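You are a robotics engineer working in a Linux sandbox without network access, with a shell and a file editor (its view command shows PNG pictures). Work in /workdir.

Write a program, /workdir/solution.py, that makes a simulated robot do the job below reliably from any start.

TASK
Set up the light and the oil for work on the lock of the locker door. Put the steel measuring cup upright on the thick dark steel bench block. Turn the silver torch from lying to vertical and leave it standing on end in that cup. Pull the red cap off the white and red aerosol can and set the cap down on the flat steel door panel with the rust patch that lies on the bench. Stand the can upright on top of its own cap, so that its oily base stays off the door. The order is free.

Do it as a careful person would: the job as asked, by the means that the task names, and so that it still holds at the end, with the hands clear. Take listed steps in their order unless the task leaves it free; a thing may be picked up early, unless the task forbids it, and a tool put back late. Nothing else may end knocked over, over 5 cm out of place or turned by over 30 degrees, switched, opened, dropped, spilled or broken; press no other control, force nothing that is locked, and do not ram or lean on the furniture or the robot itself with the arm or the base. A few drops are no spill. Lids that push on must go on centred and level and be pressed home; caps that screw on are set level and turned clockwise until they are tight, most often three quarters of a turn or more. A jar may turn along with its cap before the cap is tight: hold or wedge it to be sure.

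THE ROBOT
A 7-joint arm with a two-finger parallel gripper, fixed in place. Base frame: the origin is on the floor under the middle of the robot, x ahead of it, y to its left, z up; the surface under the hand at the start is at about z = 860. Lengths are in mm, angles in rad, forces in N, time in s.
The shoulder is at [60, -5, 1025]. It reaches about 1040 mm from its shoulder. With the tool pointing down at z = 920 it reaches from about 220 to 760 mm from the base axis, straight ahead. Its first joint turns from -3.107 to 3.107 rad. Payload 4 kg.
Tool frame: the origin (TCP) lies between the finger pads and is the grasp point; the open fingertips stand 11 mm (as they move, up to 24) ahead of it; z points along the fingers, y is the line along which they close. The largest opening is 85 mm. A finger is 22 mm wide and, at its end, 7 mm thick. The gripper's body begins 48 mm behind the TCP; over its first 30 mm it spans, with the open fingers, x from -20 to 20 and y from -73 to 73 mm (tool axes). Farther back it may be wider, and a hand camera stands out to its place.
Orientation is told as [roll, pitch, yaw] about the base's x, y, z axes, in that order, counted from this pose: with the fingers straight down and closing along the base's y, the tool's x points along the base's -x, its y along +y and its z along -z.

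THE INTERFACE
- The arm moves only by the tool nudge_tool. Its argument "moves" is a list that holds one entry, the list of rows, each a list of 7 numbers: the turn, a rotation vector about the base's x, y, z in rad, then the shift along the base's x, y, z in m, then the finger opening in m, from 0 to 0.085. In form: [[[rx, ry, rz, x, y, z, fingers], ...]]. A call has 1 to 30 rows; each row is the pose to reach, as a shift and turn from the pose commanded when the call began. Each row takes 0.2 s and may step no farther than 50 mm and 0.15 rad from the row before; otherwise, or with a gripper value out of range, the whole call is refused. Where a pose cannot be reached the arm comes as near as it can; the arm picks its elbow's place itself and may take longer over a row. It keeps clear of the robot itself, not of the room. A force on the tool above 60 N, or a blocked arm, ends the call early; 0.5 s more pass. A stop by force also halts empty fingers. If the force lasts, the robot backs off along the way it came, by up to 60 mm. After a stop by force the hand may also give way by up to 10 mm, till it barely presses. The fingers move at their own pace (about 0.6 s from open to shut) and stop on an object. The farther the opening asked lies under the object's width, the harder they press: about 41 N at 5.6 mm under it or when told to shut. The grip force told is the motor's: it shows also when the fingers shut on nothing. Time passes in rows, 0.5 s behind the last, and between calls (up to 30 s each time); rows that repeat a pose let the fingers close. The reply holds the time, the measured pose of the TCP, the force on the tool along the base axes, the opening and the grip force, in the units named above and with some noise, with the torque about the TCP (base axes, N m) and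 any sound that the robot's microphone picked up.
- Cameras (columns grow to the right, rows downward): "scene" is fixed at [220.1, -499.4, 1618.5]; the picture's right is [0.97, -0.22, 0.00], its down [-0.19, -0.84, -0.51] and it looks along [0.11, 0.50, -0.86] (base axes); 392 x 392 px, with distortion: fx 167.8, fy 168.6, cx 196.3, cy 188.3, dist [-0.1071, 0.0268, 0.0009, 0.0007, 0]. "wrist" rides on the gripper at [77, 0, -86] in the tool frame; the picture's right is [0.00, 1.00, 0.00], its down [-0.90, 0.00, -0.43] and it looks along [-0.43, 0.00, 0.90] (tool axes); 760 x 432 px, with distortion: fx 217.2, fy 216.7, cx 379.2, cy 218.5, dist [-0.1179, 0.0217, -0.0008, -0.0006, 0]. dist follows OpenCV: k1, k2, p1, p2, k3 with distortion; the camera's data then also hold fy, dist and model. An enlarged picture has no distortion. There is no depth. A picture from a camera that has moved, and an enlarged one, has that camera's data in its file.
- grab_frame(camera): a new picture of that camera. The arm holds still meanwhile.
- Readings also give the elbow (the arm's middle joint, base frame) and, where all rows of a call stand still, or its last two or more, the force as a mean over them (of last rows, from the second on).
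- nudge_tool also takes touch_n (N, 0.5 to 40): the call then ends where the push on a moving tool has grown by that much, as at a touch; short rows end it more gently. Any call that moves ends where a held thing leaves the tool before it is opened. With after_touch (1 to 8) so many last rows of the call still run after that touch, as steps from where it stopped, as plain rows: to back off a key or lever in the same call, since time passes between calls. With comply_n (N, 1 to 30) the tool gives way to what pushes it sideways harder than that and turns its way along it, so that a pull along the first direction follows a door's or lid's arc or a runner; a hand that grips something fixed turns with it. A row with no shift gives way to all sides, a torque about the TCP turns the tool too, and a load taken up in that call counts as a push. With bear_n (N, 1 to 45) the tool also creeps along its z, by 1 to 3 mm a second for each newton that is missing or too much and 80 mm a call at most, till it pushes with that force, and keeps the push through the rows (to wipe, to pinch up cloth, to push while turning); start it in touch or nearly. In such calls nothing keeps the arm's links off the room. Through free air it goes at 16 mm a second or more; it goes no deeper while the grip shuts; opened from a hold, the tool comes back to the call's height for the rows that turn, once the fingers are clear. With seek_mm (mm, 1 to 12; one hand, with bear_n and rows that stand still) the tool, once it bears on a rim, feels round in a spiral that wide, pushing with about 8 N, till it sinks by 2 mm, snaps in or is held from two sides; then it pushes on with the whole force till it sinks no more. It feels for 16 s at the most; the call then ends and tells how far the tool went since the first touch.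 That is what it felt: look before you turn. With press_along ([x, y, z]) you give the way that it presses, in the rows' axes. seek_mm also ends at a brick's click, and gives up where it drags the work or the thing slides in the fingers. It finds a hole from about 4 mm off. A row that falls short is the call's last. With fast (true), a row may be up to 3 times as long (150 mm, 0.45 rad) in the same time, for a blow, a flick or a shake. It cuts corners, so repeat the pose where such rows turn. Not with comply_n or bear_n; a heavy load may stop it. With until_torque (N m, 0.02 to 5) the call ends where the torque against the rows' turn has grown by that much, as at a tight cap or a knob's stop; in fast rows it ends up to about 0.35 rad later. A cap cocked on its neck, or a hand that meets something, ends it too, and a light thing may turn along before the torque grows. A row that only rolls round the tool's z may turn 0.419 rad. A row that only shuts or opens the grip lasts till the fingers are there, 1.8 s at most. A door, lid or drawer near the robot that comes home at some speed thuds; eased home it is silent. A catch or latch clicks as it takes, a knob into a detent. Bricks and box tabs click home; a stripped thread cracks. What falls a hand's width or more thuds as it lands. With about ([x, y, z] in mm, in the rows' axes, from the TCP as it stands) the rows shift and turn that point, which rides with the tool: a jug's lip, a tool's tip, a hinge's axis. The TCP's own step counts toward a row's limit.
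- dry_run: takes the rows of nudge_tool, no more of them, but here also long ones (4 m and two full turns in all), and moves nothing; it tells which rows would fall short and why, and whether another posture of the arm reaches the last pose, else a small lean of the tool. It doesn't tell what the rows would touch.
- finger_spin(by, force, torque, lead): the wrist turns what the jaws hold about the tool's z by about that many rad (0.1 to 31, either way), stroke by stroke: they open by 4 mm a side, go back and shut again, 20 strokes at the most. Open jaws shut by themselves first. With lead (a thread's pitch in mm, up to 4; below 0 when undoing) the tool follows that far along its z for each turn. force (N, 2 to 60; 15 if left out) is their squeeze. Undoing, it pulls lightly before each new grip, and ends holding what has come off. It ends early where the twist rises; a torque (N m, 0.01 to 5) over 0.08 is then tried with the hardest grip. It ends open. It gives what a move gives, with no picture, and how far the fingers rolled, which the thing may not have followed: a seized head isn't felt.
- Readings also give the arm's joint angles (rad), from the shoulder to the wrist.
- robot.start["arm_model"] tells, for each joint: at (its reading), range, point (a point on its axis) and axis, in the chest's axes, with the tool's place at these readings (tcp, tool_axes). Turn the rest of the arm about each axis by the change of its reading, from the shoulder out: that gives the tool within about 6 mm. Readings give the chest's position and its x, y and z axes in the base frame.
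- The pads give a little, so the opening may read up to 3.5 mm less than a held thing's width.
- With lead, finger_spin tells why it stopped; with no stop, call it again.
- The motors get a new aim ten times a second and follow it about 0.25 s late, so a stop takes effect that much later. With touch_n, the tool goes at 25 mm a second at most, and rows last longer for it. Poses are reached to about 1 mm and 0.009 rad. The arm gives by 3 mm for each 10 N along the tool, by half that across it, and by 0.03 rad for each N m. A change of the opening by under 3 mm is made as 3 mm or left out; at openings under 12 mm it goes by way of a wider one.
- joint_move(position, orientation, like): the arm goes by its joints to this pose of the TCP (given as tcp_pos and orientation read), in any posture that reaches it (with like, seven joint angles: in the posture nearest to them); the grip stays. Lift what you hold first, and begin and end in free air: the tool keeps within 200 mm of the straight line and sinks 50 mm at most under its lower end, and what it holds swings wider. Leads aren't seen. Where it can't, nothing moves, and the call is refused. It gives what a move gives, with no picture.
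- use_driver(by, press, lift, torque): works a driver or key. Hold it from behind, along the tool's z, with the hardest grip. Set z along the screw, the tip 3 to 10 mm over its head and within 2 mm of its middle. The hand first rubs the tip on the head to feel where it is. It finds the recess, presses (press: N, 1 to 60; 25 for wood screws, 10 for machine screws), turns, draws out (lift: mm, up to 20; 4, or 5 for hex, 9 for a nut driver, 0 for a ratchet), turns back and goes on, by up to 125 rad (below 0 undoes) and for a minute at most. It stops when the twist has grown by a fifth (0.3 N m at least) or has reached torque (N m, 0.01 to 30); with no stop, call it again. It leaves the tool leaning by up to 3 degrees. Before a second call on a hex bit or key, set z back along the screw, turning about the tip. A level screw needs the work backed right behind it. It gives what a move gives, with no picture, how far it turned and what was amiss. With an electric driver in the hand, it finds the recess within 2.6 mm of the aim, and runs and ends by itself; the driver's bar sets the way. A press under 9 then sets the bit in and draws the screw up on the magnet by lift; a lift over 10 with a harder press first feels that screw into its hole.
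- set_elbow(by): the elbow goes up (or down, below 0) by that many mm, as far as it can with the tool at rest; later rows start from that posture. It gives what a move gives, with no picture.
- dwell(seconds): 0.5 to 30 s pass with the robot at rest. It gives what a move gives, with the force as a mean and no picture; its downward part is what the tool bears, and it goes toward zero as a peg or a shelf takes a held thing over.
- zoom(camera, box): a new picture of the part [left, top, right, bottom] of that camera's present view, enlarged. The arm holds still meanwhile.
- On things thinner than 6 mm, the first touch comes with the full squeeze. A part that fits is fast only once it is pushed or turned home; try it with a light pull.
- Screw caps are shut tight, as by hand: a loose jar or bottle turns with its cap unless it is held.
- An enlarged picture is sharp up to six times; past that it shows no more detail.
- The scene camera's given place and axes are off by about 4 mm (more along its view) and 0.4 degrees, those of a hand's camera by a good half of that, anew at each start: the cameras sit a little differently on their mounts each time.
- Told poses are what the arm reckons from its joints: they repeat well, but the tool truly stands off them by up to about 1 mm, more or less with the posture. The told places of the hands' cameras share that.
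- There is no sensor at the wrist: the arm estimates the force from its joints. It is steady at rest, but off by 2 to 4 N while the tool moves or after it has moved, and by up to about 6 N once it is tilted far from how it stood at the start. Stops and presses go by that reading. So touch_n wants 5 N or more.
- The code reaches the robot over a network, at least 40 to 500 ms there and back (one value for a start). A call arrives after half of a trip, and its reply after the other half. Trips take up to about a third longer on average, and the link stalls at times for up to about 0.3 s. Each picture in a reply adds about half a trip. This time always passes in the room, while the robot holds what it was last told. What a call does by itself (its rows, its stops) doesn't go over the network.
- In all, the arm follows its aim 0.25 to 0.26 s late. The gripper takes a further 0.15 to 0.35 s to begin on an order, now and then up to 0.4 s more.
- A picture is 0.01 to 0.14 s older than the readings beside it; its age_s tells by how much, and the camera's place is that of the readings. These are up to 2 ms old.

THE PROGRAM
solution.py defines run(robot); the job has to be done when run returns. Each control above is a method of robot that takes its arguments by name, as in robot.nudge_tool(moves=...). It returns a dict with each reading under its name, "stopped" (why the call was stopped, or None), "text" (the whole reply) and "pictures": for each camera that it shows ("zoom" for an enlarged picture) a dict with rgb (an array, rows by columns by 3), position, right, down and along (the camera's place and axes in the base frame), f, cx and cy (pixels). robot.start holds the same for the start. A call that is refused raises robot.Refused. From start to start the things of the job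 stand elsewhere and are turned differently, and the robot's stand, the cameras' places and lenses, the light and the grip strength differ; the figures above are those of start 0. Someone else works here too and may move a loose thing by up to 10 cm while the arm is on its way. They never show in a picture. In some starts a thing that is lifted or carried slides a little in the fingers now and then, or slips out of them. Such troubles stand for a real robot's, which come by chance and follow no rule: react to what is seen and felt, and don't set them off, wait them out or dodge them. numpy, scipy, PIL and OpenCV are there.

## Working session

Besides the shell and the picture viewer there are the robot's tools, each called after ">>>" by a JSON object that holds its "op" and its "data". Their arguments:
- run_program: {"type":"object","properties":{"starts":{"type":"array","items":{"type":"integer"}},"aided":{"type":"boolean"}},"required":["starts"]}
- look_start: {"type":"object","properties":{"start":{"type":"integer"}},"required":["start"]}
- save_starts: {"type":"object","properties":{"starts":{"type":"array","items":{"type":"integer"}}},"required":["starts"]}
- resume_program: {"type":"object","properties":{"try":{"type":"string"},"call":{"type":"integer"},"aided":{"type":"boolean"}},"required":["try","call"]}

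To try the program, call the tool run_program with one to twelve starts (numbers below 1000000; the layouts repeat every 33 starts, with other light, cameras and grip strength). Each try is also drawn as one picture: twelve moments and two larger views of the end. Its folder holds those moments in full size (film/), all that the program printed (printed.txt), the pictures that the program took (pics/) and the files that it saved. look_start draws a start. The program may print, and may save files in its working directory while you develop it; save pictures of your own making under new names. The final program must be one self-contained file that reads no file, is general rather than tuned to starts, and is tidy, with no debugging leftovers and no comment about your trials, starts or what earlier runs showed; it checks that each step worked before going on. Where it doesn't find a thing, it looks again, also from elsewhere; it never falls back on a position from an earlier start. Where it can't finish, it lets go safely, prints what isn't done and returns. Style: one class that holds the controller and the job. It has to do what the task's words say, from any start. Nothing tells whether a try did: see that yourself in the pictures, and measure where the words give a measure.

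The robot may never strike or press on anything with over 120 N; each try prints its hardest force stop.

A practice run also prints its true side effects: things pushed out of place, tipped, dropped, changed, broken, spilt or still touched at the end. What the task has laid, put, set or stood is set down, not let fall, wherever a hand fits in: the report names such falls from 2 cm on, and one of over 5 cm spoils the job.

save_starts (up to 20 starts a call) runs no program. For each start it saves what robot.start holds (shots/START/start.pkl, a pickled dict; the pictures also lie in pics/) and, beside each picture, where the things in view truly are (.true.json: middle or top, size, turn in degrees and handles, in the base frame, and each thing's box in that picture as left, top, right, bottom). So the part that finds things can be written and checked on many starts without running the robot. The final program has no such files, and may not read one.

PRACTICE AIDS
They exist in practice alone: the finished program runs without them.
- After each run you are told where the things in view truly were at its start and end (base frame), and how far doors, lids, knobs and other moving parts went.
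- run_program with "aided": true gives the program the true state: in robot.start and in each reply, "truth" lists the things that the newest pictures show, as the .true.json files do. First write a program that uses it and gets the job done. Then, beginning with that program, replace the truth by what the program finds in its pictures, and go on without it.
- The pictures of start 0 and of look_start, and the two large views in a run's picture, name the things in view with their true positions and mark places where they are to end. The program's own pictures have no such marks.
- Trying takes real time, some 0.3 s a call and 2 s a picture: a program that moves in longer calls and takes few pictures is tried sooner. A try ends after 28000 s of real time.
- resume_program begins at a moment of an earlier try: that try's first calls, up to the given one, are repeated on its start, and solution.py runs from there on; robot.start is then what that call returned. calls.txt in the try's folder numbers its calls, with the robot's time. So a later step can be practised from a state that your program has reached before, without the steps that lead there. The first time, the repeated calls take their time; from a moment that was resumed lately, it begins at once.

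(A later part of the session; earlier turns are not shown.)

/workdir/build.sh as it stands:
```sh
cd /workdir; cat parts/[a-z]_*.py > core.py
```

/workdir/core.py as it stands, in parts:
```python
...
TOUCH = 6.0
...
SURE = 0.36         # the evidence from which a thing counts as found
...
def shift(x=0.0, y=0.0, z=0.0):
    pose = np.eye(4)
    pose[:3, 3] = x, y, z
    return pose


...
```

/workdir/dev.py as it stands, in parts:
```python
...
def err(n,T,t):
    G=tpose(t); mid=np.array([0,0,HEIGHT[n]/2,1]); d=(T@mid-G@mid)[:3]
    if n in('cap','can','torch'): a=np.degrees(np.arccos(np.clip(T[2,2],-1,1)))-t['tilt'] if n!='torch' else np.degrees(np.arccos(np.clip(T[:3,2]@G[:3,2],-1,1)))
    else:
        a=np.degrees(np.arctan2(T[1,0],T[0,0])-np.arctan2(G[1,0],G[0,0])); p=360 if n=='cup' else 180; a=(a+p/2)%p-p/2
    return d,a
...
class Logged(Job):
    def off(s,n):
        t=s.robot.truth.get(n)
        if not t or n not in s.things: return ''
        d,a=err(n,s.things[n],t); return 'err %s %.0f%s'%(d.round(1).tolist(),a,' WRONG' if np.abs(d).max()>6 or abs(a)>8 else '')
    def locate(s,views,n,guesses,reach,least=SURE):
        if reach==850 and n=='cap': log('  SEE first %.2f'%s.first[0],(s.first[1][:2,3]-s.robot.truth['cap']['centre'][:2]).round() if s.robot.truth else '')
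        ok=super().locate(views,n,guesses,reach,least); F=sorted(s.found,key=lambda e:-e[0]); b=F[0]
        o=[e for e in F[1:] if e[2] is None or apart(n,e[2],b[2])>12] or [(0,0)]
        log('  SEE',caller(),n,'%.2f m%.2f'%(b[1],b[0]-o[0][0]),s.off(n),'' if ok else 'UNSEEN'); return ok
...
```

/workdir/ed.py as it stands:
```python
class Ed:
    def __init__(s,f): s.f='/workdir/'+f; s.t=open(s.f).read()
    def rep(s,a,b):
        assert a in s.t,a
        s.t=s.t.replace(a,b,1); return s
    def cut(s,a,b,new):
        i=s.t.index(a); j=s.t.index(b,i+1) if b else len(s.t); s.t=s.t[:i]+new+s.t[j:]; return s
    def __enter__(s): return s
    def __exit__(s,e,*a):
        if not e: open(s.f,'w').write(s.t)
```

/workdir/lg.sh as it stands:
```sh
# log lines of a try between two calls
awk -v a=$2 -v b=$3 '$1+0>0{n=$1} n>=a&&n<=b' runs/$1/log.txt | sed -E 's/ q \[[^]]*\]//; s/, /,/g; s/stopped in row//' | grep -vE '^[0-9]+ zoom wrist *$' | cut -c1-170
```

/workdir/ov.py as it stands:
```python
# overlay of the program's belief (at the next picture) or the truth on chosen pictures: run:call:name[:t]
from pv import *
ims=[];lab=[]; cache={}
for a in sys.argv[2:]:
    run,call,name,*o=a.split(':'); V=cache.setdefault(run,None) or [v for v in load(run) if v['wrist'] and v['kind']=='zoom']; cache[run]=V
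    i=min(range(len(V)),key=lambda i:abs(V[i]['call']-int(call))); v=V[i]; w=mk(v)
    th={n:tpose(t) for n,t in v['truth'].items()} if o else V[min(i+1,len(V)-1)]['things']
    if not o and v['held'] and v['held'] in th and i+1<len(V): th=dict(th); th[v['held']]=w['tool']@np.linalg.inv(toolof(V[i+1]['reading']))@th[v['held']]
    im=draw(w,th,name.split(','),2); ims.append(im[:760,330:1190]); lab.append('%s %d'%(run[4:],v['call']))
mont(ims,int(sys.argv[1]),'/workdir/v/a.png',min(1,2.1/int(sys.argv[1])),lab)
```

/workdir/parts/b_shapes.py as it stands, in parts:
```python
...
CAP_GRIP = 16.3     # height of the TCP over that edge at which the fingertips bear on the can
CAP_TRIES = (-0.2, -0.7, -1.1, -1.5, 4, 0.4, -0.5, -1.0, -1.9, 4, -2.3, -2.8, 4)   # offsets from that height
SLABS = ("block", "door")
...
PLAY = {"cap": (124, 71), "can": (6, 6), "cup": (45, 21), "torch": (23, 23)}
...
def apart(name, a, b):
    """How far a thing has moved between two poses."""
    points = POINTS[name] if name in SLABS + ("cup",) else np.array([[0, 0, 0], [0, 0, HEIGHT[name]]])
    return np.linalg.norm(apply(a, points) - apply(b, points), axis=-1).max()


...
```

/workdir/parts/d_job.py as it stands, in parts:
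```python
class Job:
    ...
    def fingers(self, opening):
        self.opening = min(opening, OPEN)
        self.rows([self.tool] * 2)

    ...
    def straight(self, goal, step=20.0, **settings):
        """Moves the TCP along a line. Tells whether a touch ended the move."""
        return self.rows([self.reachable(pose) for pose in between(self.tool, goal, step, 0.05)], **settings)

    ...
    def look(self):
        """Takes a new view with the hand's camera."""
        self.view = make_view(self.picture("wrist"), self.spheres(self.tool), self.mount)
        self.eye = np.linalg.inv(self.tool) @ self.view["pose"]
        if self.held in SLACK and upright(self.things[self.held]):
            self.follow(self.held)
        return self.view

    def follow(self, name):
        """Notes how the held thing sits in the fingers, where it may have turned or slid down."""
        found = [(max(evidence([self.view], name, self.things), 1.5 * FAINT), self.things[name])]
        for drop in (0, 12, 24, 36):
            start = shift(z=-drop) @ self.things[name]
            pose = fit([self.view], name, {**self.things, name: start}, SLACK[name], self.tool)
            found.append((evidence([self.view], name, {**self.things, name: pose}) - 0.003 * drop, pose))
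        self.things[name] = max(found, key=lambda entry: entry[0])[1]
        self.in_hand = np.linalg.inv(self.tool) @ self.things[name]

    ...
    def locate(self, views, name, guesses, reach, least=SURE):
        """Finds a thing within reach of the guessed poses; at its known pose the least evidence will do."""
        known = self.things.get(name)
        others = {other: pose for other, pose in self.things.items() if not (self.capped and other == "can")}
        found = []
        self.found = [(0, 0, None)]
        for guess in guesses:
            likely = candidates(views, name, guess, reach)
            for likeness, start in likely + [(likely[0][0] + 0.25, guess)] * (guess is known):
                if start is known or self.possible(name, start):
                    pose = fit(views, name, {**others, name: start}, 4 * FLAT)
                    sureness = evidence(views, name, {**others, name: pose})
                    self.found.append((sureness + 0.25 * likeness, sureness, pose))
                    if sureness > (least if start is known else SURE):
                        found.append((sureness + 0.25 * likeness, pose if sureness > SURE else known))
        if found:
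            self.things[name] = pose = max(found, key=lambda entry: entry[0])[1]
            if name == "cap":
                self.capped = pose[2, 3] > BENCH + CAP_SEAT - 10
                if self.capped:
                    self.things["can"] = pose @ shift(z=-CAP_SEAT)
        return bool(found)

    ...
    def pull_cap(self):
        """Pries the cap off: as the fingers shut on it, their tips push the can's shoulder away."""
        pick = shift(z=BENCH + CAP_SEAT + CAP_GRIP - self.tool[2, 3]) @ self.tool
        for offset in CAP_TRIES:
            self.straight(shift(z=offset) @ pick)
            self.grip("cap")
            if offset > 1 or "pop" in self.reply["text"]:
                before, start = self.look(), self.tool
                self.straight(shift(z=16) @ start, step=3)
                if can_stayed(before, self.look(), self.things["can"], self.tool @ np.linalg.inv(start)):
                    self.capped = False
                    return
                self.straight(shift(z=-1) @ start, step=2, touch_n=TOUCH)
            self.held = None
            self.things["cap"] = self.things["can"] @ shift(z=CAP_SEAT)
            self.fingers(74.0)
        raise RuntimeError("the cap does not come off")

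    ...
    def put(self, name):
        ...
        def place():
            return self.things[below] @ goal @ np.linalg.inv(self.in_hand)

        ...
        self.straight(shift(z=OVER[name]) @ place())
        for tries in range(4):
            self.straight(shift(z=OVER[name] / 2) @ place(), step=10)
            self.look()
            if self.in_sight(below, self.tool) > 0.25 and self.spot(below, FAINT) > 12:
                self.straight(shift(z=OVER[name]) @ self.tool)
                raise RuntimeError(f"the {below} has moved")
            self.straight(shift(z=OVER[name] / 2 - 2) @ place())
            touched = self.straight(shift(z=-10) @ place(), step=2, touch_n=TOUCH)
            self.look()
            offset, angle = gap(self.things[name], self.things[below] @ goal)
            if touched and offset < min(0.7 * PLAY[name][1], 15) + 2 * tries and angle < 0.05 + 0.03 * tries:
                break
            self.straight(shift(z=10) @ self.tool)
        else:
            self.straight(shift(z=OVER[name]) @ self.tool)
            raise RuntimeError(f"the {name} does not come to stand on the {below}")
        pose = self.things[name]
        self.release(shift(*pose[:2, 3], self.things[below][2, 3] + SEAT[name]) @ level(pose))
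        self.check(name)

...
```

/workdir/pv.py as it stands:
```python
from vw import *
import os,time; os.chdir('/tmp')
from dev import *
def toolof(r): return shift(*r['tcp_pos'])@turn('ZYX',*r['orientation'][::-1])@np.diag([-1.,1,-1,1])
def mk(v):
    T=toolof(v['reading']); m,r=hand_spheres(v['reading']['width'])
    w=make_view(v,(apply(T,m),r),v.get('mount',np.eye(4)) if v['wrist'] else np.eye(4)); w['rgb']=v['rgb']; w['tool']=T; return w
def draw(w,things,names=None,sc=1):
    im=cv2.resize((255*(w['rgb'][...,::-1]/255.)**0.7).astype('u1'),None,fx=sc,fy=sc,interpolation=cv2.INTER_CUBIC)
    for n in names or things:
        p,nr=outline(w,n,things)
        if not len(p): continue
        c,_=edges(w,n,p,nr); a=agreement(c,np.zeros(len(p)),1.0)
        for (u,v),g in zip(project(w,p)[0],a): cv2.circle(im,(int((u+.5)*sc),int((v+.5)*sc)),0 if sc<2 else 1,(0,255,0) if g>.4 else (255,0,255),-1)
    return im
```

```bash
cd /workdir && python - <<'E'
from ed import Ed
with Ed('parts/b_shapes.py') as e:
    e.cut('CAP_TRIES =','SLABS','CAP_TRIES = (-0.2, -0.7, 0.2, -0.4, -1.1, 4, 0.5, -0.1, -0.8, -1.5, -2.2, 4)   # offsets from that height\n')
with Ed('parts/d_job.py') as e:
    e.rep('for drop in (0, 12, 24, 36):','for drop in (0, 12, 24, 36) if name == "can" else (0,):')
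    e.rep('self.fingers(74.0)','self.fingers(80.0)')
    e.rep('''                        found.append((sureness + 0.25 * likeness, pose if sureness > SURE else known))''',
'''                        far = 0 if known is None else np.clip(apart(name, known, pose) / 500 - 0.24, 0, 0.2)
                        found.append((sureness + 0.25 * likeness - far, pose if sureness > SURE else known))''')
    e.cut('''            touched = self.straight(shift(z=-10)''','''                break
            self.straight(shift(z=10)''','''            touched = self.straight(shift(z=-16) @ place(), step=2, touch_n=TOUCH)
            self.look()
            off = np.linalg.inv(self.things[below] @ goal) @ self.things[name]
            if (touched and -12 < off[2, 3] < 20 and off[2, 2] > np.cos(0.05 + 0.03 * tries)
                    and np.hypot(*off[:2, 3]) < min(0.7 * PLAY[name][1], 15) + 2 * tries):
''')
E
sh build.sh; sed -i "s/^    def locate(s,views/    def locate(s,views/" dev.py; python - <<'E'
from ed import Ed
with Ed('dev.py') as e:
    e.rep("a=np.degrees(np.arccos(np.clip(T[2,2],-1,1)))-t['tilt'] if n!='torch' else np.degrees(np.arccos(np.clip(T[:3,2]@G[:3,2],-1,1)))","a=np.degrees(np.arccos(np.clip(T[2,2],-1,1)))-t['tilt'] if n!='torch' else np.degrees(np.arccos(np.clip(T[:3,2]@G[:3,2],-1,1))) if t['centre'][2]<935 or T[2,2]>.9 and t['tilt']>80 else 0")
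    e.rep("' WRONG' if np.abs(d).max()>6 or abs(a)>8","' WRONG' if np.abs(d).max()>7.5 or abs(a)>8")
E
```

```text
(no output)
```

>>> {"op": "run_program", "data": {"starts": [7,4,11,13,14,16,17,18], "aided": true}}

```text
start 7: the program ran to its end; ended at 211 s after 121 calls; force stops 0; side effects: none; picture: runs/023_start7/film.png
truly, at the start (base frame, mm): measuring cup middle [548.0, 183.0, 886.0], turned -130.0 degrees; steel bench block middle [267.0, 403.0, 885.0], turned 29.0 degrees; torch middle [759.0, -97.0, 882.0], turned 125.0 degrees; penetrating oil can middle [429.0, 277.0, 941.0], turned 23.0 degrees; locker box door panel middle [501.0, 610.0, 870.0], turned -47.0 degrees; lid middle [429.0, 277.0, 1013.0], turned 23.0 degrees
truly, at the end (base frame, mm): measuring cup middle [296.0, 433.0, 936.0], turned 47.0 degrees; steel bench block middle [267.0, 403.0, 885.0], turned 29.0 degrees; torch middle [264.0, 402.0, 997.0], turned 143.0 degrees; penetrating oil can middle [517.0, 530.0, 1006.0], turned 19.0 degrees; locker box door panel middle [501.0, 610.0, 870.0], turned -47.0 degrees; lid middle [518.0, 532.0, 903.0], turned 42.0 degrees; spare locker key middle [597.0, 407.0, 862.0], turned 25.0 degrees; hinge screw middle [654.0, 356.0, 865.0], turned -25.0 degrees; hinge screw middle [686.0, 384.0, 865.0], turned -105.0 degrees; locker box door stop middle [654.0, 665.0, 985.0], turned to 40.0 degrees (shut -45.0, open 60.0); hinge screw middle [680.0, 329.0, 865.0], turned 15.0 degrees; screw tray middle [696.0, 343.0, 869.0], turned -45.0 degrees; hinge screw middle [705.0, 358.0, 865.0], turned 55.0 degrees; hinge screw middle [711.0, 313.0, 865.0], turned -155.0 degrees; hinge screw middle [739.0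, 331.0, 865.0], turned 125.0 degrees; locker box hinge middle [840.0, 480.0, 985.0], turned to 0.0 degrees (shut 0.0, open 95.0)
truly, parts that move: middle bench drawer slides from 0 (shut) to 320 (open) mm: 0 at the start, 0 to 0 on the way, 0 at the end; left bench drawer slides from 0 (shut) to 320 (open) mm: 0 at the start, 0 to 0 on the way, 0 at the end; left fixing tab turns from 0 (shut) to 60 (open) degrees: 50 at the start, 50 to 50 on the way, 50 at the end; locker box hinge turns from 0 (shut) to 95 (open) degrees: 0 at the start, 0 to 0 on the way, 0 at the end; locker box door stop turns from -45 (shut) to 60 (open) degrees: 40 at the start, 40 to 40 on the way, 40 at the end; locker box door lock barrel turns from 0 (shut) to 360 (open) degrees: -0 at the start, -0 to -0 on the way, 0 at the end; right bench drawer slides from 0 (shut) to 320 (open) mm: 0 at the start, 0 to 0 on the way, 0 at the end; right fixing tab turns from 0 (shut) to 60 (open) degrees: 50 at the start, 50 to 50 on the way, 50 at the end

start 4: the program ran to its end; ended at 799 s after 263 calls; force stops 0; side effects: lubricant can tipped; lubricant can on the floor; lubricant can was dropped, not set down; picture: runs/023_start4/film.png
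truly, at the start (base frame, mm): measuring cup middle [499.0, 121.0, 886.0], turned 43.0 degrees; steel bench block middle [183.0, 554.0, 885.0], turned 148.0 degrees; torch middle [631.0, -32.0, 882.0], turned 65.0 degrees; penetrating oil can middle [411.0, 212.0, 941.0], turned 173.0 degrees; locker box door panel middle [501.0, 539.0, 870.0], turned -47.0 degrees; lid middle [411.0, 212.0, 1013.0], turned 173.0 degrees
truly, at the end (base frame, mm): measuring cup middle [181.0, 595.0, 936.0], turned 92.0 degrees; steel bench block middle [183.0, 554.0, 885.0], turned 148.0 degrees; torch middle [180.0, 554.0, 997.0], turned 143.0 degrees; locker box door panel middle [501.0, 539.0, 870.0], turned -47.0 degrees; lid middle [499.0, 541.0, 903.0], turned -157.0 degrees; sanding block middle [297.0, 721.0, 875.0], turned 40.0 degrees; locker box door stop middle [654.0, 595.0, 985.0], turned to 40.0 degrees (shut -45.0, open 60.0)
truly, parts that move: middle bench drawer slides from 0 (shut) to 320 (open) mm: 0 at the start, 0 to 0 on the way, 0 at the end; left bench drawer slides from 0 (shut) to 320 (open) mm: 0 at the start, 0 to 0 on the way, 0 at the end; locker box door stop turns from -45 (shut) to 60 (open) degrees: 40 at the start, 40 to 40 on the way, 40 at the end; left fixing tab turns from 0 (shut) to 60 (open) degrees: 50 at the start, 50 to 50 on the way, 50 at the end; locker box hinge turns from 0 (shut) to 95 (open) degrees: 0 at the start, 0 to 0 on the way, 0 at the end; locker box door lock barrel turns from 0 (shut) to 360 (open) degrees: -0 at the start, -0 to -0 on the way, 0 at the end; right bench drawer slides from 0 (shut) to 320 (open) mm: 0 at the start, 0 to 0 on the way, 0 at the end
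While moving the can: the can has left the fingers
While looking for the can: the can is nowhere to be seen
While moving the can: the can is nowhere to be seen
While looking for the can: the can is nowhere to be seen
While moving the can: the can is nowhere to be seen
While looking for the can: the can is nowhere to be seen
While moving the can: the can is nowhere to be seen
While looking for the can: the can is nowhere to be seen
While moving the can: the can is nowhere to be seen
While looking for the can: the can is nowhere to be seen
Not done: the can does not stand on the cap.

start 11: the program ran to its end; ended at 274 s after 153 calls; force stops 0; side effects: none; picture: runs/023_start11/film.png
truly, at the start (base frame, mm): measuring cup middle [535.0, 195.0, 886.0], turned -138.0 degrees; steel bench block middle [199.0, 358.0, 885.0], turned 135.0 degrees; torch middle [695.0, -36.0, 882.0], turned 27.0 degrees; penetrating oil can middle [414.0, 214.0, 941.0], turned -110.0 degrees; locker box door panel middle [466.0, 574.0, 870.0], turned -47.0 degrees; lid middle [414.0, 214.0, 1013.0], turned -110.0 degrees; spare locker key middle [562.0, 371.0, 862.0], turned 25.0 degrees
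truly, at the end (base frame, mm): measuring cup middle [227.0, 391.0, 936.0], turned 53.0 degrees; steel bench block middle [199.0, 358.0, 885.0], turned 135.0 degrees; torch middle [195.0, 362.0, 997.0], turned -67.0 degrees; penetrating oil can middle [446.0, 555.0, 1006.0], turned -48.0 degrees; locker box door panel middle [466.0, 574.0, 870.0], turned -47.0 degrees; lid middle [446.0, 556.0, 903.0], turned -77.0 degrees; locker box door stop middle [619.0, 630.0, 985.0], turned to 40.0 degrees (shut -45.0, open 60.0); spare locker key middle [562.0, 371.0, 862.0], turned 25.0 degrees; left fixing tab middle [709.0, 667.0, 1125.0], turned to 50.0 degrees (shut 0.0, open 60.0); locker box hinge middle [805.0, 445.0, 985.0], turned to 0.0 degrees (shut 0.0, open 95.0); screw tray middle [661.0, 308.0, 869.0], turned -45.0 degrees; right fixing tab middle [871.0, 504.0, 1125.0], turned to 50.0 degrees (shut 0.0, open 60.0); steel locker box middle [804.0, 596.0, 987.0], turned -45.0 degrees
truly, parts that move: middle bench drawer slides from 0 (shut) to 320 (open) mm: 0 at the start, 0 to 0 on the way, 0 at the end; left bench drawer slides from 0 (shut) to 320 (open) mm: 0 at the start, 0 to 0 on the way, 0 at the end; locker box door stop turns from -45 (shut) to 60 (open) degrees: 40 at the start, 40 to 40 on the way, 40 at the end; locker box hinge turns from 0 (shut) to 95 (open) degrees: 0 at the start, 0 to 0 on the way, 0 at the end; locker box door lock barrel turns from 0 (shut) to 360 (open) degrees: -0 at the start, -0 to -0 on the way, 0 at the end; right fixing tab turns from 0 (shut) to 60 (open) degrees: 50 at the start, 50 to 50 on the way, 50 at the end; left fixing tab turns from 0 (shut) to 60 (open) degrees: 50 at the start, 50 to 50 on the way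, 50 at the end; right bench drawer slides from 0 (shut) to 320 (open) mm: 0 at the start, 0 to 0 on the way, 0 at the end
While moving the torch: the torch has left the fingers
While moving the torch: the torch has left the fingers

start 13: the program ran to its end; ended at 292 s after 165 calls; force stops 0; side effects: none; picture: runs/023_start13/film.png
truly, at the start (base frame, mm): measuring cup middle [562.0, 193.0, 886.0], turned -90.0 degrees; steel bench block middle [121.0, 568.0, 885.0], turned 86.0 degrees; torch middle [689.0, -37.0, 882.0], turned 53.0 degrees; penetrating oil can middle [378.0, 261.0, 941.0], turned 25.0 degrees; locker box door panel middle [466.0, 574.0, 870.0], turned -47.0 degrees; lid middle [378.0, 261.0, 1013.0], turned 25.0 degrees
truly, at the end (base frame, mm): measuring cup middle [136.0, 608.0, 936.0], turned 69.0 degrees; steel bench block middle [121.0, 568.0, 885.0], turned 86.0 degrees; torch middle [124.0, 566.0, 997.0], turned 146.0 degrees; penetrating oil can middle [450.0, 559.0, 1006.0], turned 82.0 degrees; locker box door panel middle [466.0, 574.0, 870.0], turned -47.0 degrees; lid middle [448.0, 560.0, 903.0], turned 145.0 degrees; locker box door stop middle [619.0, 630.0, 985.0], turned to 40.0 degrees (shut -45.0, open 60.0); spare locker key middle [562.0, 372.0, 862.0], turned 24.0 degrees; left fixing tab middle [709.0, 667.0, 1125.0], turned to 50.0 degrees (shut 0.0, open 60.0); locker box hinge middle [805.0, 445.0, 985.0], turned to 0.0 degrees (shut 0.0, open 95.0); screw tray middle [655.0, 303.0, 869.0], turned -53.0 degrees; steel locker box middle [804.0, 596.0, 987.0], turned -45.0 degrees
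truly, parts that move: middle bench drawer slides from 0 (shut) to 320 (open) mm: 0 at the start, 0 to 0 on the way, 0 at the end; left bench drawer slides from 0 (shut) to 320 (open) mm: 0 at the start, 0 to 0 on the way, 0 at the end; locker box door lock barrel turns from 0 (shut) to 360 (open) degrees: -0 at the start, -0 to -0 on the way, 0 at the end; locker box door stop turns from -45 (shut) to 60 (open) degrees: 40 at the start, 40 to 40 on the way, 40 at the end; locker box hinge turns from 0 (shut) to 95 (open) degrees: 0 at the start, 0 to 0 on the way, 0 at the end; left fixing tab turns from 0 (shut) to 60 (open) degrees: 50 at the start, 50 to 50 on the way, 50 at the end; right fixing tab turns from 0 (shut) to 60 (open) degrees: 50 at the start, 50 to 50 on the way, 50 at the end; bent end of the strip turns from 0 (shut) to 60 (open) degrees: 35 at the start, 35 to 35 on the way, 35 at the end
While moving the cap: the cap has left the fingers
While moving the cap: the cap has left the fingers

start 14: the program ran to its end; ended at 159 s after 108 calls; force stops 0; side effects: none; picture: runs/023_start14/film.png
truly, at the start (base frame, mm): measuring cup middle [593.0, 157.0, 886.0], turned -57.0 degrees; steel bench block middle [269.0, 327.0, 885.0], turned -124.0 degrees; torch middle [798.0, -141.0, 882.0], turned 123.0 degrees; penetrating oil can middle [344.0, 204.0, 941.0], turned -23.0 degrees; locker box door panel middle [466.0, 574.0, 870.0], turned -47.0 degrees; lid middle [344.0, 204.0, 1013.0], turned -23.0 degrees
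truly, at the end (base frame, mm): measuring cup middle [301.0, 355.0, 936.0], turned 42.0 degrees; steel bench block middle [269.0, 327.0, 885.0], turned -124.0 degrees; torch middle [269.0, 326.0, 997.0], turned 139.0 degrees; penetrating oil can middle [489.0, 550.0, 1006.0], turned -54.0 degrees; locker box door panel middle [466.0, 574.0, 870.0], turned -47.0 degrees; lid middle [489.0, 550.0, 903.0], turned -20.0 degrees; locker box door stop middle [619.0, 630.0, 985.0], turned to 40.0 degrees (shut -45.0, open 60.0); left fixing tab middle [709.0, 667.0, 1125.0], turned to 50.0 degrees (shut 0.0, open 60.0); spare locker key middle [562.0, 371.0, 862.0], turned 25.0 degrees; locker box hinge middle [805.0, 445.0, 985.0], turned to 0.0 degrees (shut 0.0, open 95.0); screw tray middle [661.0, 308.0, 869.0], turned -45.0 degrees; right fixing tab middle [871.0, 504.0, 1125.0], turned to 50.0 degrees (shut 0.0, open 60.0); steel locker box middle [804.0, 596.0, 987.0], turned -45.0 degrees; screwdriver middle [787.0, 213.0, 872.0], turned 35.0 degrees
truly, parts that move: left bench drawer slides from 0 (shut) to 320 (open) mm: 0 at the start, 0 to 0 on the way, 0 at the end; locker box door stop turns from -45 (shut) to 60 (open) degrees: 40 at the start, 40 to 40 on the way, 40 at the end; left fixing tab turns from 0 (shut) to 60 (open) degrees: 50 at the start, 50 to 50 on the way, 50 at the end; locker box hinge turns from 0 (shut) to 95 (open) degrees: 0 at the start, 0 to 0 on the way, 0 at the end; right fixing tab turns from 0 (shut) to 60 (open) degrees: 50 at the start, 50 to 50 on the way, 50 at the end; locker box door lock barrel turns from 0 (shut) to 360 (open) degrees: -0 at the start, -0 to -0 on the way, 0 at the end; bent end of the strip turns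 from 0 (shut) to 60 (open) degrees: 35 at the start, 35 to 35 on the way, 35 at the end; vice jaw slides from 0 (shut) to 80 (open) mm: 0 at the start, 0 to 0 on the way, 0 at the end

start 16: the program ran to its end; ended at 191 s after 122 calls; force stops 0; side effects: none; picture: runs/023_start16/film.png
truly, at the start (base frame, mm): measuring cup middle [522.0, 175.0, 886.0], turned 43.0 degrees; steel bench block middle [203.0, 452.0, 885.0], turned -29.0 degrees; torch middle [703.0, 43.0, 882.0], turned -31.0 degrees; penetrating oil can middle [365.0, 232.0, 941.0], turned 0.0 degrees; locker box door panel middle [430.0, 610.0, 870.0], turned -47.0 degrees; lid middle [365.0, 232.0, 1013.0], turned 0.0 degrees
truly, at the end (base frame, mm): measuring cup middle [204.0, 493.0, 936.0], turned 87.0 degrees; steel bench block middle [203.0, 452.0, 885.0], turned -29.0 degrees; torch middle [203.0, 451.0, 997.0], turned 137.0 degrees; penetrating oil can middle [411.0, 591.0, 1006.0], turned 63.0 degrees; locker box door panel middle [430.0, 610.0, 870.0], turned -47.0 degrees; lid middle [410.0, 592.0, 903.0], turned 33.0 degrees; locker box door stop middle [583.0, 665.0, 985.0], turned to 40.0 degrees (shut -45.0, open 60.0); spare locker key middle [527.0, 407.0, 862.0], turned 25.0 degrees; left fixing tab middle [673.0, 702.0, 1125.0], turned to 50.0 degrees (shut 0.0, open 60.0); locker box hinge middle [770.0, 480.0, 985.0], turned to 0.0 degrees (shut 0.0, open 95.0); screw tray middle [626.0, 343.0, 869.0], turned -45.0 degrees; right fixing tab middle [836.0, 539.0, 1125.0], turned to 50.0 degrees (shut 0.0, open 60.0); steel locker box middle [769.0, 631.0, 987.0], turned -45.0 degrees
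truly, parts that move: locker box door stop turns from -45 (shut) to 60 (open) degrees: 40 at the start, 40 to 40 on the way, 40 at the end; left fixing tab turns from 0 (shut) to 60 (open) degrees: 50 at the start, 50 to 50 on the way, 50 at the end; locker box hinge turns from 0 (shut) to 95 (open) degrees: 0 at the start, 0 to 0 on the way, 0 at the end; right fixing tab turns from 0 (shut) to 60 (open) degrees: 50 at the start, 50 to 50 on the way, 50 at the end; locker box door lock barrel turns from 0 (shut) to 360 (open) degrees: -0 at the start, -0 to -0 on the way, 0 at the end; bent end of the strip turns from 0 (shut) to 60 (open) degrees: 35 at the start, 35 to 35 on the way, 35 at the end

start 17: the program ran to its end; ended at 165 s after 105 calls; force stops 0; side effects: none; picture: runs/023_start17/film.png
truly, at the start (base frame, mm): measuring cup middle [517.0, 97.0, 886.0], turned 77.0 degrees; steel bench block middle [121.0, 441.0, 885.0], turned -38.0 degrees; torch middle [744.0, -203.0, 882.0], turned -176.0 degrees; penetrating oil can middle [361.0, 367.0, 941.0], turned -177.0 degrees; locker box door panel middle [466.0, 504.0, 870.0], turned -47.0 degrees; lid middle [361.0, 367.0, 1013.0], turned -177.0 degrees
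truly, at the end (base frame, mm): measuring cup middle [114.0, 482.0, 936.0], turned 98.0 degrees; steel bench block middle [121.0, 441.0, 885.0], turned -38.0 degrees; torch middle [121.0, 440.0, 997.0], turned 162.0 degrees; penetrating oil can middle [465.0, 504.0, 1006.0], turned 163.0 degrees; locker box door panel middle [466.0, 504.0, 870.0], turned -47.0 degrees; lid middle [464.0, 504.0, 903.0], turned 179.0 degrees; locker box door stop middle [619.0, 559.0, 985.0], turned to 40.0 degrees (shut -45.0, open 60.0); left fixing tab middle [709.0, 596.0, 1125.0], turned to 50.0 degrees (shut 0.0, open 60.0); spare locker key middle [562.0, 301.0, 862.0], turned 25.0 degrees; locker box hinge middle [805.0, 374.0, 985.0], turned to 0.0 degrees (shut 0.0, open 95.0); screw tray middle [661.0, 237.0, 869.0], turned -45.0 degrees; right fixing tab middle [871.0, 433.0, 1125.0], turned to 50.0 degrees (shut 0.0, open 60.0); steel locker box middle [804.0, 525.0, 987.0], turned -45.0 degrees
truly, parts that move: locker box door stop turns from -45 (shut) to 60 (open) degrees: 40 at the start, 40 to 40 on the way, 40 at the end; left bench drawer slides from 0 (shut) to 320 (open) mm: 0 at the start, 0 to 0 on the way, 0 at the end; left fixing tab turns from 0 (shut) to 60 (open) degrees: 50 at the start, 50 to 50 on the way, 50 at the end; locker box door lock barrel turns from 0 (shut) to 360 (open) degrees: -0 at the start, -0 to -0 on the way, 0 at the end; locker box hinge turns from 0 (shut) to 95 (open) degrees: 0 at the start, 0 to 0 on the way, 0 at the end; middle bench drawer slides from 0 (shut) to 320 (open) mm: 0 at the start, 0 to 0 on the way, 0 at the end; right fixing tab turns from 0 (shut) to 60 (open) degrees: 50 at the start, 50 to 50 on the way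, 50 at the end; bent end of the strip turns from 0 (shut) to 60 (open) degrees: 35 at the start, 35 to 35 on the way, 35 at the end

start 18: the program ran to its end; ended at 486 s after 282 calls; force stops 0; side effects: none; picture: runs/023_start18/film.png
truly, at the start (base frame, mm): measuring cup middle [412.0, 269.0, 886.0], turned 145.0 degrees; steel bench block middle [83.0, 573.0, 885.0], turned 50.0 degrees; torch middle [735.0, -69.0, 882.0], turned -77.0 degrees; penetrating oil can middle [508.0, 383.0, 941.0], turned 23.0 degrees; locker box door panel middle [466.0, 645.0, 870.0], turned -47.0 degrees; lid middle [508.0, 383.0, 1013.0], turned 23.0 degrees
truly, at the end (base frame, mm): measuring cup middle [54.0, 631.0, 936.0], turned 70.0 degrees; steel bench block middle [83.0, 573.0, 885.0], turned 50.0 degrees; torch middle [156.0, 530.0, 912.0], turned 175.0 degrees; penetrating oil can middle [460.0, 591.0, 1006.0], turned 65.0 degrees; locker box door panel middle [482.0, 652.0, 870.0], turned -51.0 degrees; lid middle [460.0, 591.0, 903.0], turned 46.0 degrees; spare locker key middle [562.0, 442.0, 862.0], turned 25.0 degrees; locker box door stop middle [619.0, 701.0, 985.0], turned to 40.0 degrees (shut -45.0, open 60.0); left fixing tab middle [709.0, 737.0, 1125.0], turned to 50.0 degrees (shut 0.0, open 60.0); screw tray middle [661.0, 378.0, 869.0], turned -45.0 degrees; locker box hinge middle [805.0, 515.0, 985.0], turned to 0.0 degrees (shut 0.0, open 95.0); right fixing tab middle [871.0, 574.0, 1125.0], turned to 50.0 degrees (shut 0.0, open 60.0); steel locker box middle [805.0, 666.0, 987.0], turned -45.0 degrees; screwdriver middle [787.0, 284.0, 872.0], turned 35.0 degrees
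truly, parts that move: locker box hinge turns from 0 (shut) to 95 (open) degrees: 0 at the start, 0 to 0 on the way, 0 at the end; locker box door stop turns from -45 (shut) to 60 (open) degrees: 40 at the start, 40 to 40 on the way, 40 at the end; middle bench drawer slides from 0 (shut) to 320 (open) mm: 0 at the start, 0 to 0 on the way, 0 at the end; left fixing tab turns from 0 (shut) to 60 (open) degrees: 50 at the start, 50 to 50 on the way, 50 at the end; right fixing tab turns from 0 (shut) to 60 (open) degrees: 50 at the start, 50 to 50 on the way, 50 at the end; left bench drawer slides from 0 (shut) to 320 (open) mm: 0 at the start, 0 to 0 on the way, 0 at the end; locker box door lock barrel turns from 0 (shut) to 360 (open) degrees: -0 at the start, -0 to -0 on the way, 0 at the end; vice jaw slides from 0 (shut) to 80 (open) mm: 0 at the start, 0 to 0 on the way, 0 at the end
While moving the can: the can has left the fingers
While moving the cup: the cup has left the fingers
While moving the torch: the torch has left the fingers
While moving the torch: the fingers missed the torch
While moving the torch: the fingers missed the torch
While moving the torch: the fingers missed the torch
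While moving the torch: the fingers missed the torch
While moving the can: the can is not in its place
While moving the can: the can is not in its place
Not done: the torch does not stand on the cup.
```

```bash
cd /workdir; python sm.py 023 12
```

```text
023_start4 cap0.64chec door0.78put block0.69carr cup0.31put torch0.42chec can0.03appr pop1@1008.1 PULL [0.031 0.194] slid can 
   HAND take can 0.02 err [30.5,117.2,102.2] -96 WRONG 
   50 t78 t carry go_to_see travel [411,215,1026.6] w 0.0 30  1: the held t | can in hand [ 393.  409. 1103.] y-1 t89 SLID [359. 472. 941.] heard: thud 
   PRINT While moving the can: the can has left the fingers 
   51 t80 go recover fingers MOVED can [942,-109,-2] dy19 t90 
   52 t82 go recover straight MOVED can [-17,-6,0] dy0 t90 
   SEE recover.search can 0.15 m0.02 err [-1497.5,587.1,969.2] -90 WRONG UNSEEN 
   SEE recover.search can 0.11 m0.04 err [-1497.5,587.1,969.2] -90 WRONG UNSEEN 
   SEE recover.search can 0.23 m0.10 err [-1497.5,587.1,969.2] -90 WRONG UNSEEN 
   SEE recover.search can 0.21 m0.07 err [-1497.5,587.1,969.2] -90 WRONG UNSEEN
023_start7 cap0.55chec door0.73put block0.77surv cup0.37chec torch0.39chec can0.48chec pop1@1006.6 PULL [0.018 0.21 ] 
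   63 t105 take approach straight MOVED cup [67,-74,0] dy4 t0
023_start11 cap0.53chec door0.81put block0.73surv cup0.34chec torch0.41chec can0.54appr pop1@1007.8 PULL [0.019 0.14 ] slid tor 
   PRINT While moving the torch: the torch has left the fingers slid tor 
   PRINT While moving the torch: the torch has left the fingers
023_start13 cap0.41appr door0.66put block0.79carr cup0.25put torch0.40chec can0.60appr PULL [0.025 0.213] 
   41 t71 t carry go_to_see travel [435,431,1028.2] w 3.6 2  9: the held t | cap in hand [ 83. 142. 143.] y120 t174 SLID [ 82. 141. 146.] heard: thud 
   PRINT While moving the cap: the cap has left the fingers 
   SEE recover.search cap 0.78 m0.27 err [4.3,-0.7,-3.0] -174 WRONG 
   SEE take.approach cap 0.57 m0.77 err [-2.7,-5.5,-3.0] -174 WRONG 
   SEE take.approach cap 0.51 m0.71 err [-5.7,-3.7,-3.0] -174 WRONG 
   SEE take.approach cap 0.41 m0.63 err [-10.1,-3.6,-3.0] -174 WRONG 
   HAND take cap 0.44 err [-5.3,-2.4,4.8] -179 WRONG slid cap 
   PRINT While moving the cap: the cap has left the fingers 
   SEE recover.search cap 0.83 m0.37 err [3.2,0.6,0.0] -180 WRONG 
   SEE take.approach cap 0.61 m0.82 err [-0.3,-1.9,0.0] -180 WRONG
023_start14 cap0.60chec door0.70put block0.71put cup0.44chec torch0.38chec can0.63chec pop1@1007.4 PULL [0.017 0.199]
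023_start16 cap0.52put door0.75surv block0.74surv cup0.28chec torch0.36chec can0.62chec pop5@1005.2 PULL [0.017 0.179]
023_start17 cap0.51chec door0.81put block0.88chec cup0.38put torch0.44chec can0.69chec pop1@1006.8 PULL [0.026 0.174]
023_start18 cap0.28chec door0.82carr block0.79chec cup0.54appr torch0.31appr can0.16sear pop2@1006.7 PULL [0.028 0.168] slid can 
   PRINT While moving the can: the can has left the fingers slid can slid cup 
   PRINT While moving the cup: the cup has left the fingers slid cup 
   138 t230 t carry go_to_see travel MOVED cup [-28,17,0] dy-22 t0 
   PRINT While moving the torch: the torch has left the fingers 
   SEE recover.search torch 0.37 m0.03 err [204.8,96.8,20.0] 45 WRONG 
   SEE take.approach torch 0.37 m0.13 err [207.3,96.4,20.0] 44 WRONG
```

```bash
cd /workdir && sh lg.sh 023_start4 44 50 | cut -c1-140; echo; sh lg.sh 023_start18 48 54| cut -c1-140; sh lg.sh 023_start18 134 139 | cut -c1-160;  python ov.py 3 023_start4:45:can 023_start4:49:can 023_start18:137:torch 023_start18:146:torch 023_start18:149:torch 023_start13:52:cap
```

```text
44 t72 take approach straight [410,215,965.6] F [0,1,1] w 84.7 0  
  SEE take.approach can 0.46 m0.45 err [-0.6,-0.5,-1.0] 0 
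46 t73 take approach straight [410,215,964.4] F [0,0,0] w 84.7 0  
47 t75 take grip fingers [411,215,965.1] F [-1,0,1] w 65.2 36  
48 t77 go take straight [411,215,1026.6] F [-1,0,1] w 56.4 1  | can in hand [ 30. -50. 131.] y168 t67
49 zoom wrist | can in hand [ 34. -64. 161.] y166 t96 SLID [  4. -14.  30.]
  HAND take can 0.02 err [30.5,117.2,102.2] -96 WRONG
50 t78 t carry go_to_see travel [411,215,1026.6] F [-1,0,1] w 0.0 30  1: the held t | can in hand [ 393.  409. 1103.] y-1 t89 SLID [359. 472
PRINT While moving the can: the can has left the fingers

48 t72 take grip fingers [506,385,964.9] F [-1,4,-4] w 65.5 41  
49 t74 go take straight [506,384,1027.5] F [1,1,-9] w 65.1 40  | can in hand [20. -0. 20.] y20 t2
50 zoom wrist | can in hand [20.  0. 19.] y20 t2
  HAND take can 0.85 err [-0.2,-0.6,-1.0] 0
51 t77 t carry go_to_see travel [478,510,1056.9] F [2,0,-5] w 14.4 0  7: the held t | can in hand [  33. -139.  210.] y29 t90 SLID [  13. -1
PRINT While moving the can: the can has left the fingers
52 t79 go recover fingers [478,510,1056.7] F [1,0,-5] w 85.0 0  
53 t81 go recover straight [428,527,1132.8] F [2,0,-6] w 85.0 0  
54 t84  search overviews travel [338,416,1230.5] F [1,-4,1] w 85.0 0  
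134 t218 take grip fingers [737,-75,886.1] F [2,-2,4] w 29.6 40  
135 t220 go take straight [737,-75,945.8] F [0,-4,0] w 29.6 40  | torch in hand [4. 1. 5.] y-77 t1
136 zoom wrist | torch in hand [4. 1. 5.] y-77 t1
  HAND take torch 0.55 err [-0.1,-1.1,0.6] 0
137 t227 t carry go_to_see travel [456,440,1134.8] F [2,-3,2] w 29.2 40  | torch in hand [5. 2. 6.] y-133 t56
138 t230 t carry go_to_see travel [230,538,1161.7] F [2,-3,5] w 0.0 31  11: the held  | torch in hand [173. 115. 158.] y175 t73 SLID [167. 113. 152.] MOVED cup 
PRINT While moving the torch: the torch has left the fingers
139 t231 go recover fingers [231,538,1161.5] F [2,-3,5] w 57.7 0  
```

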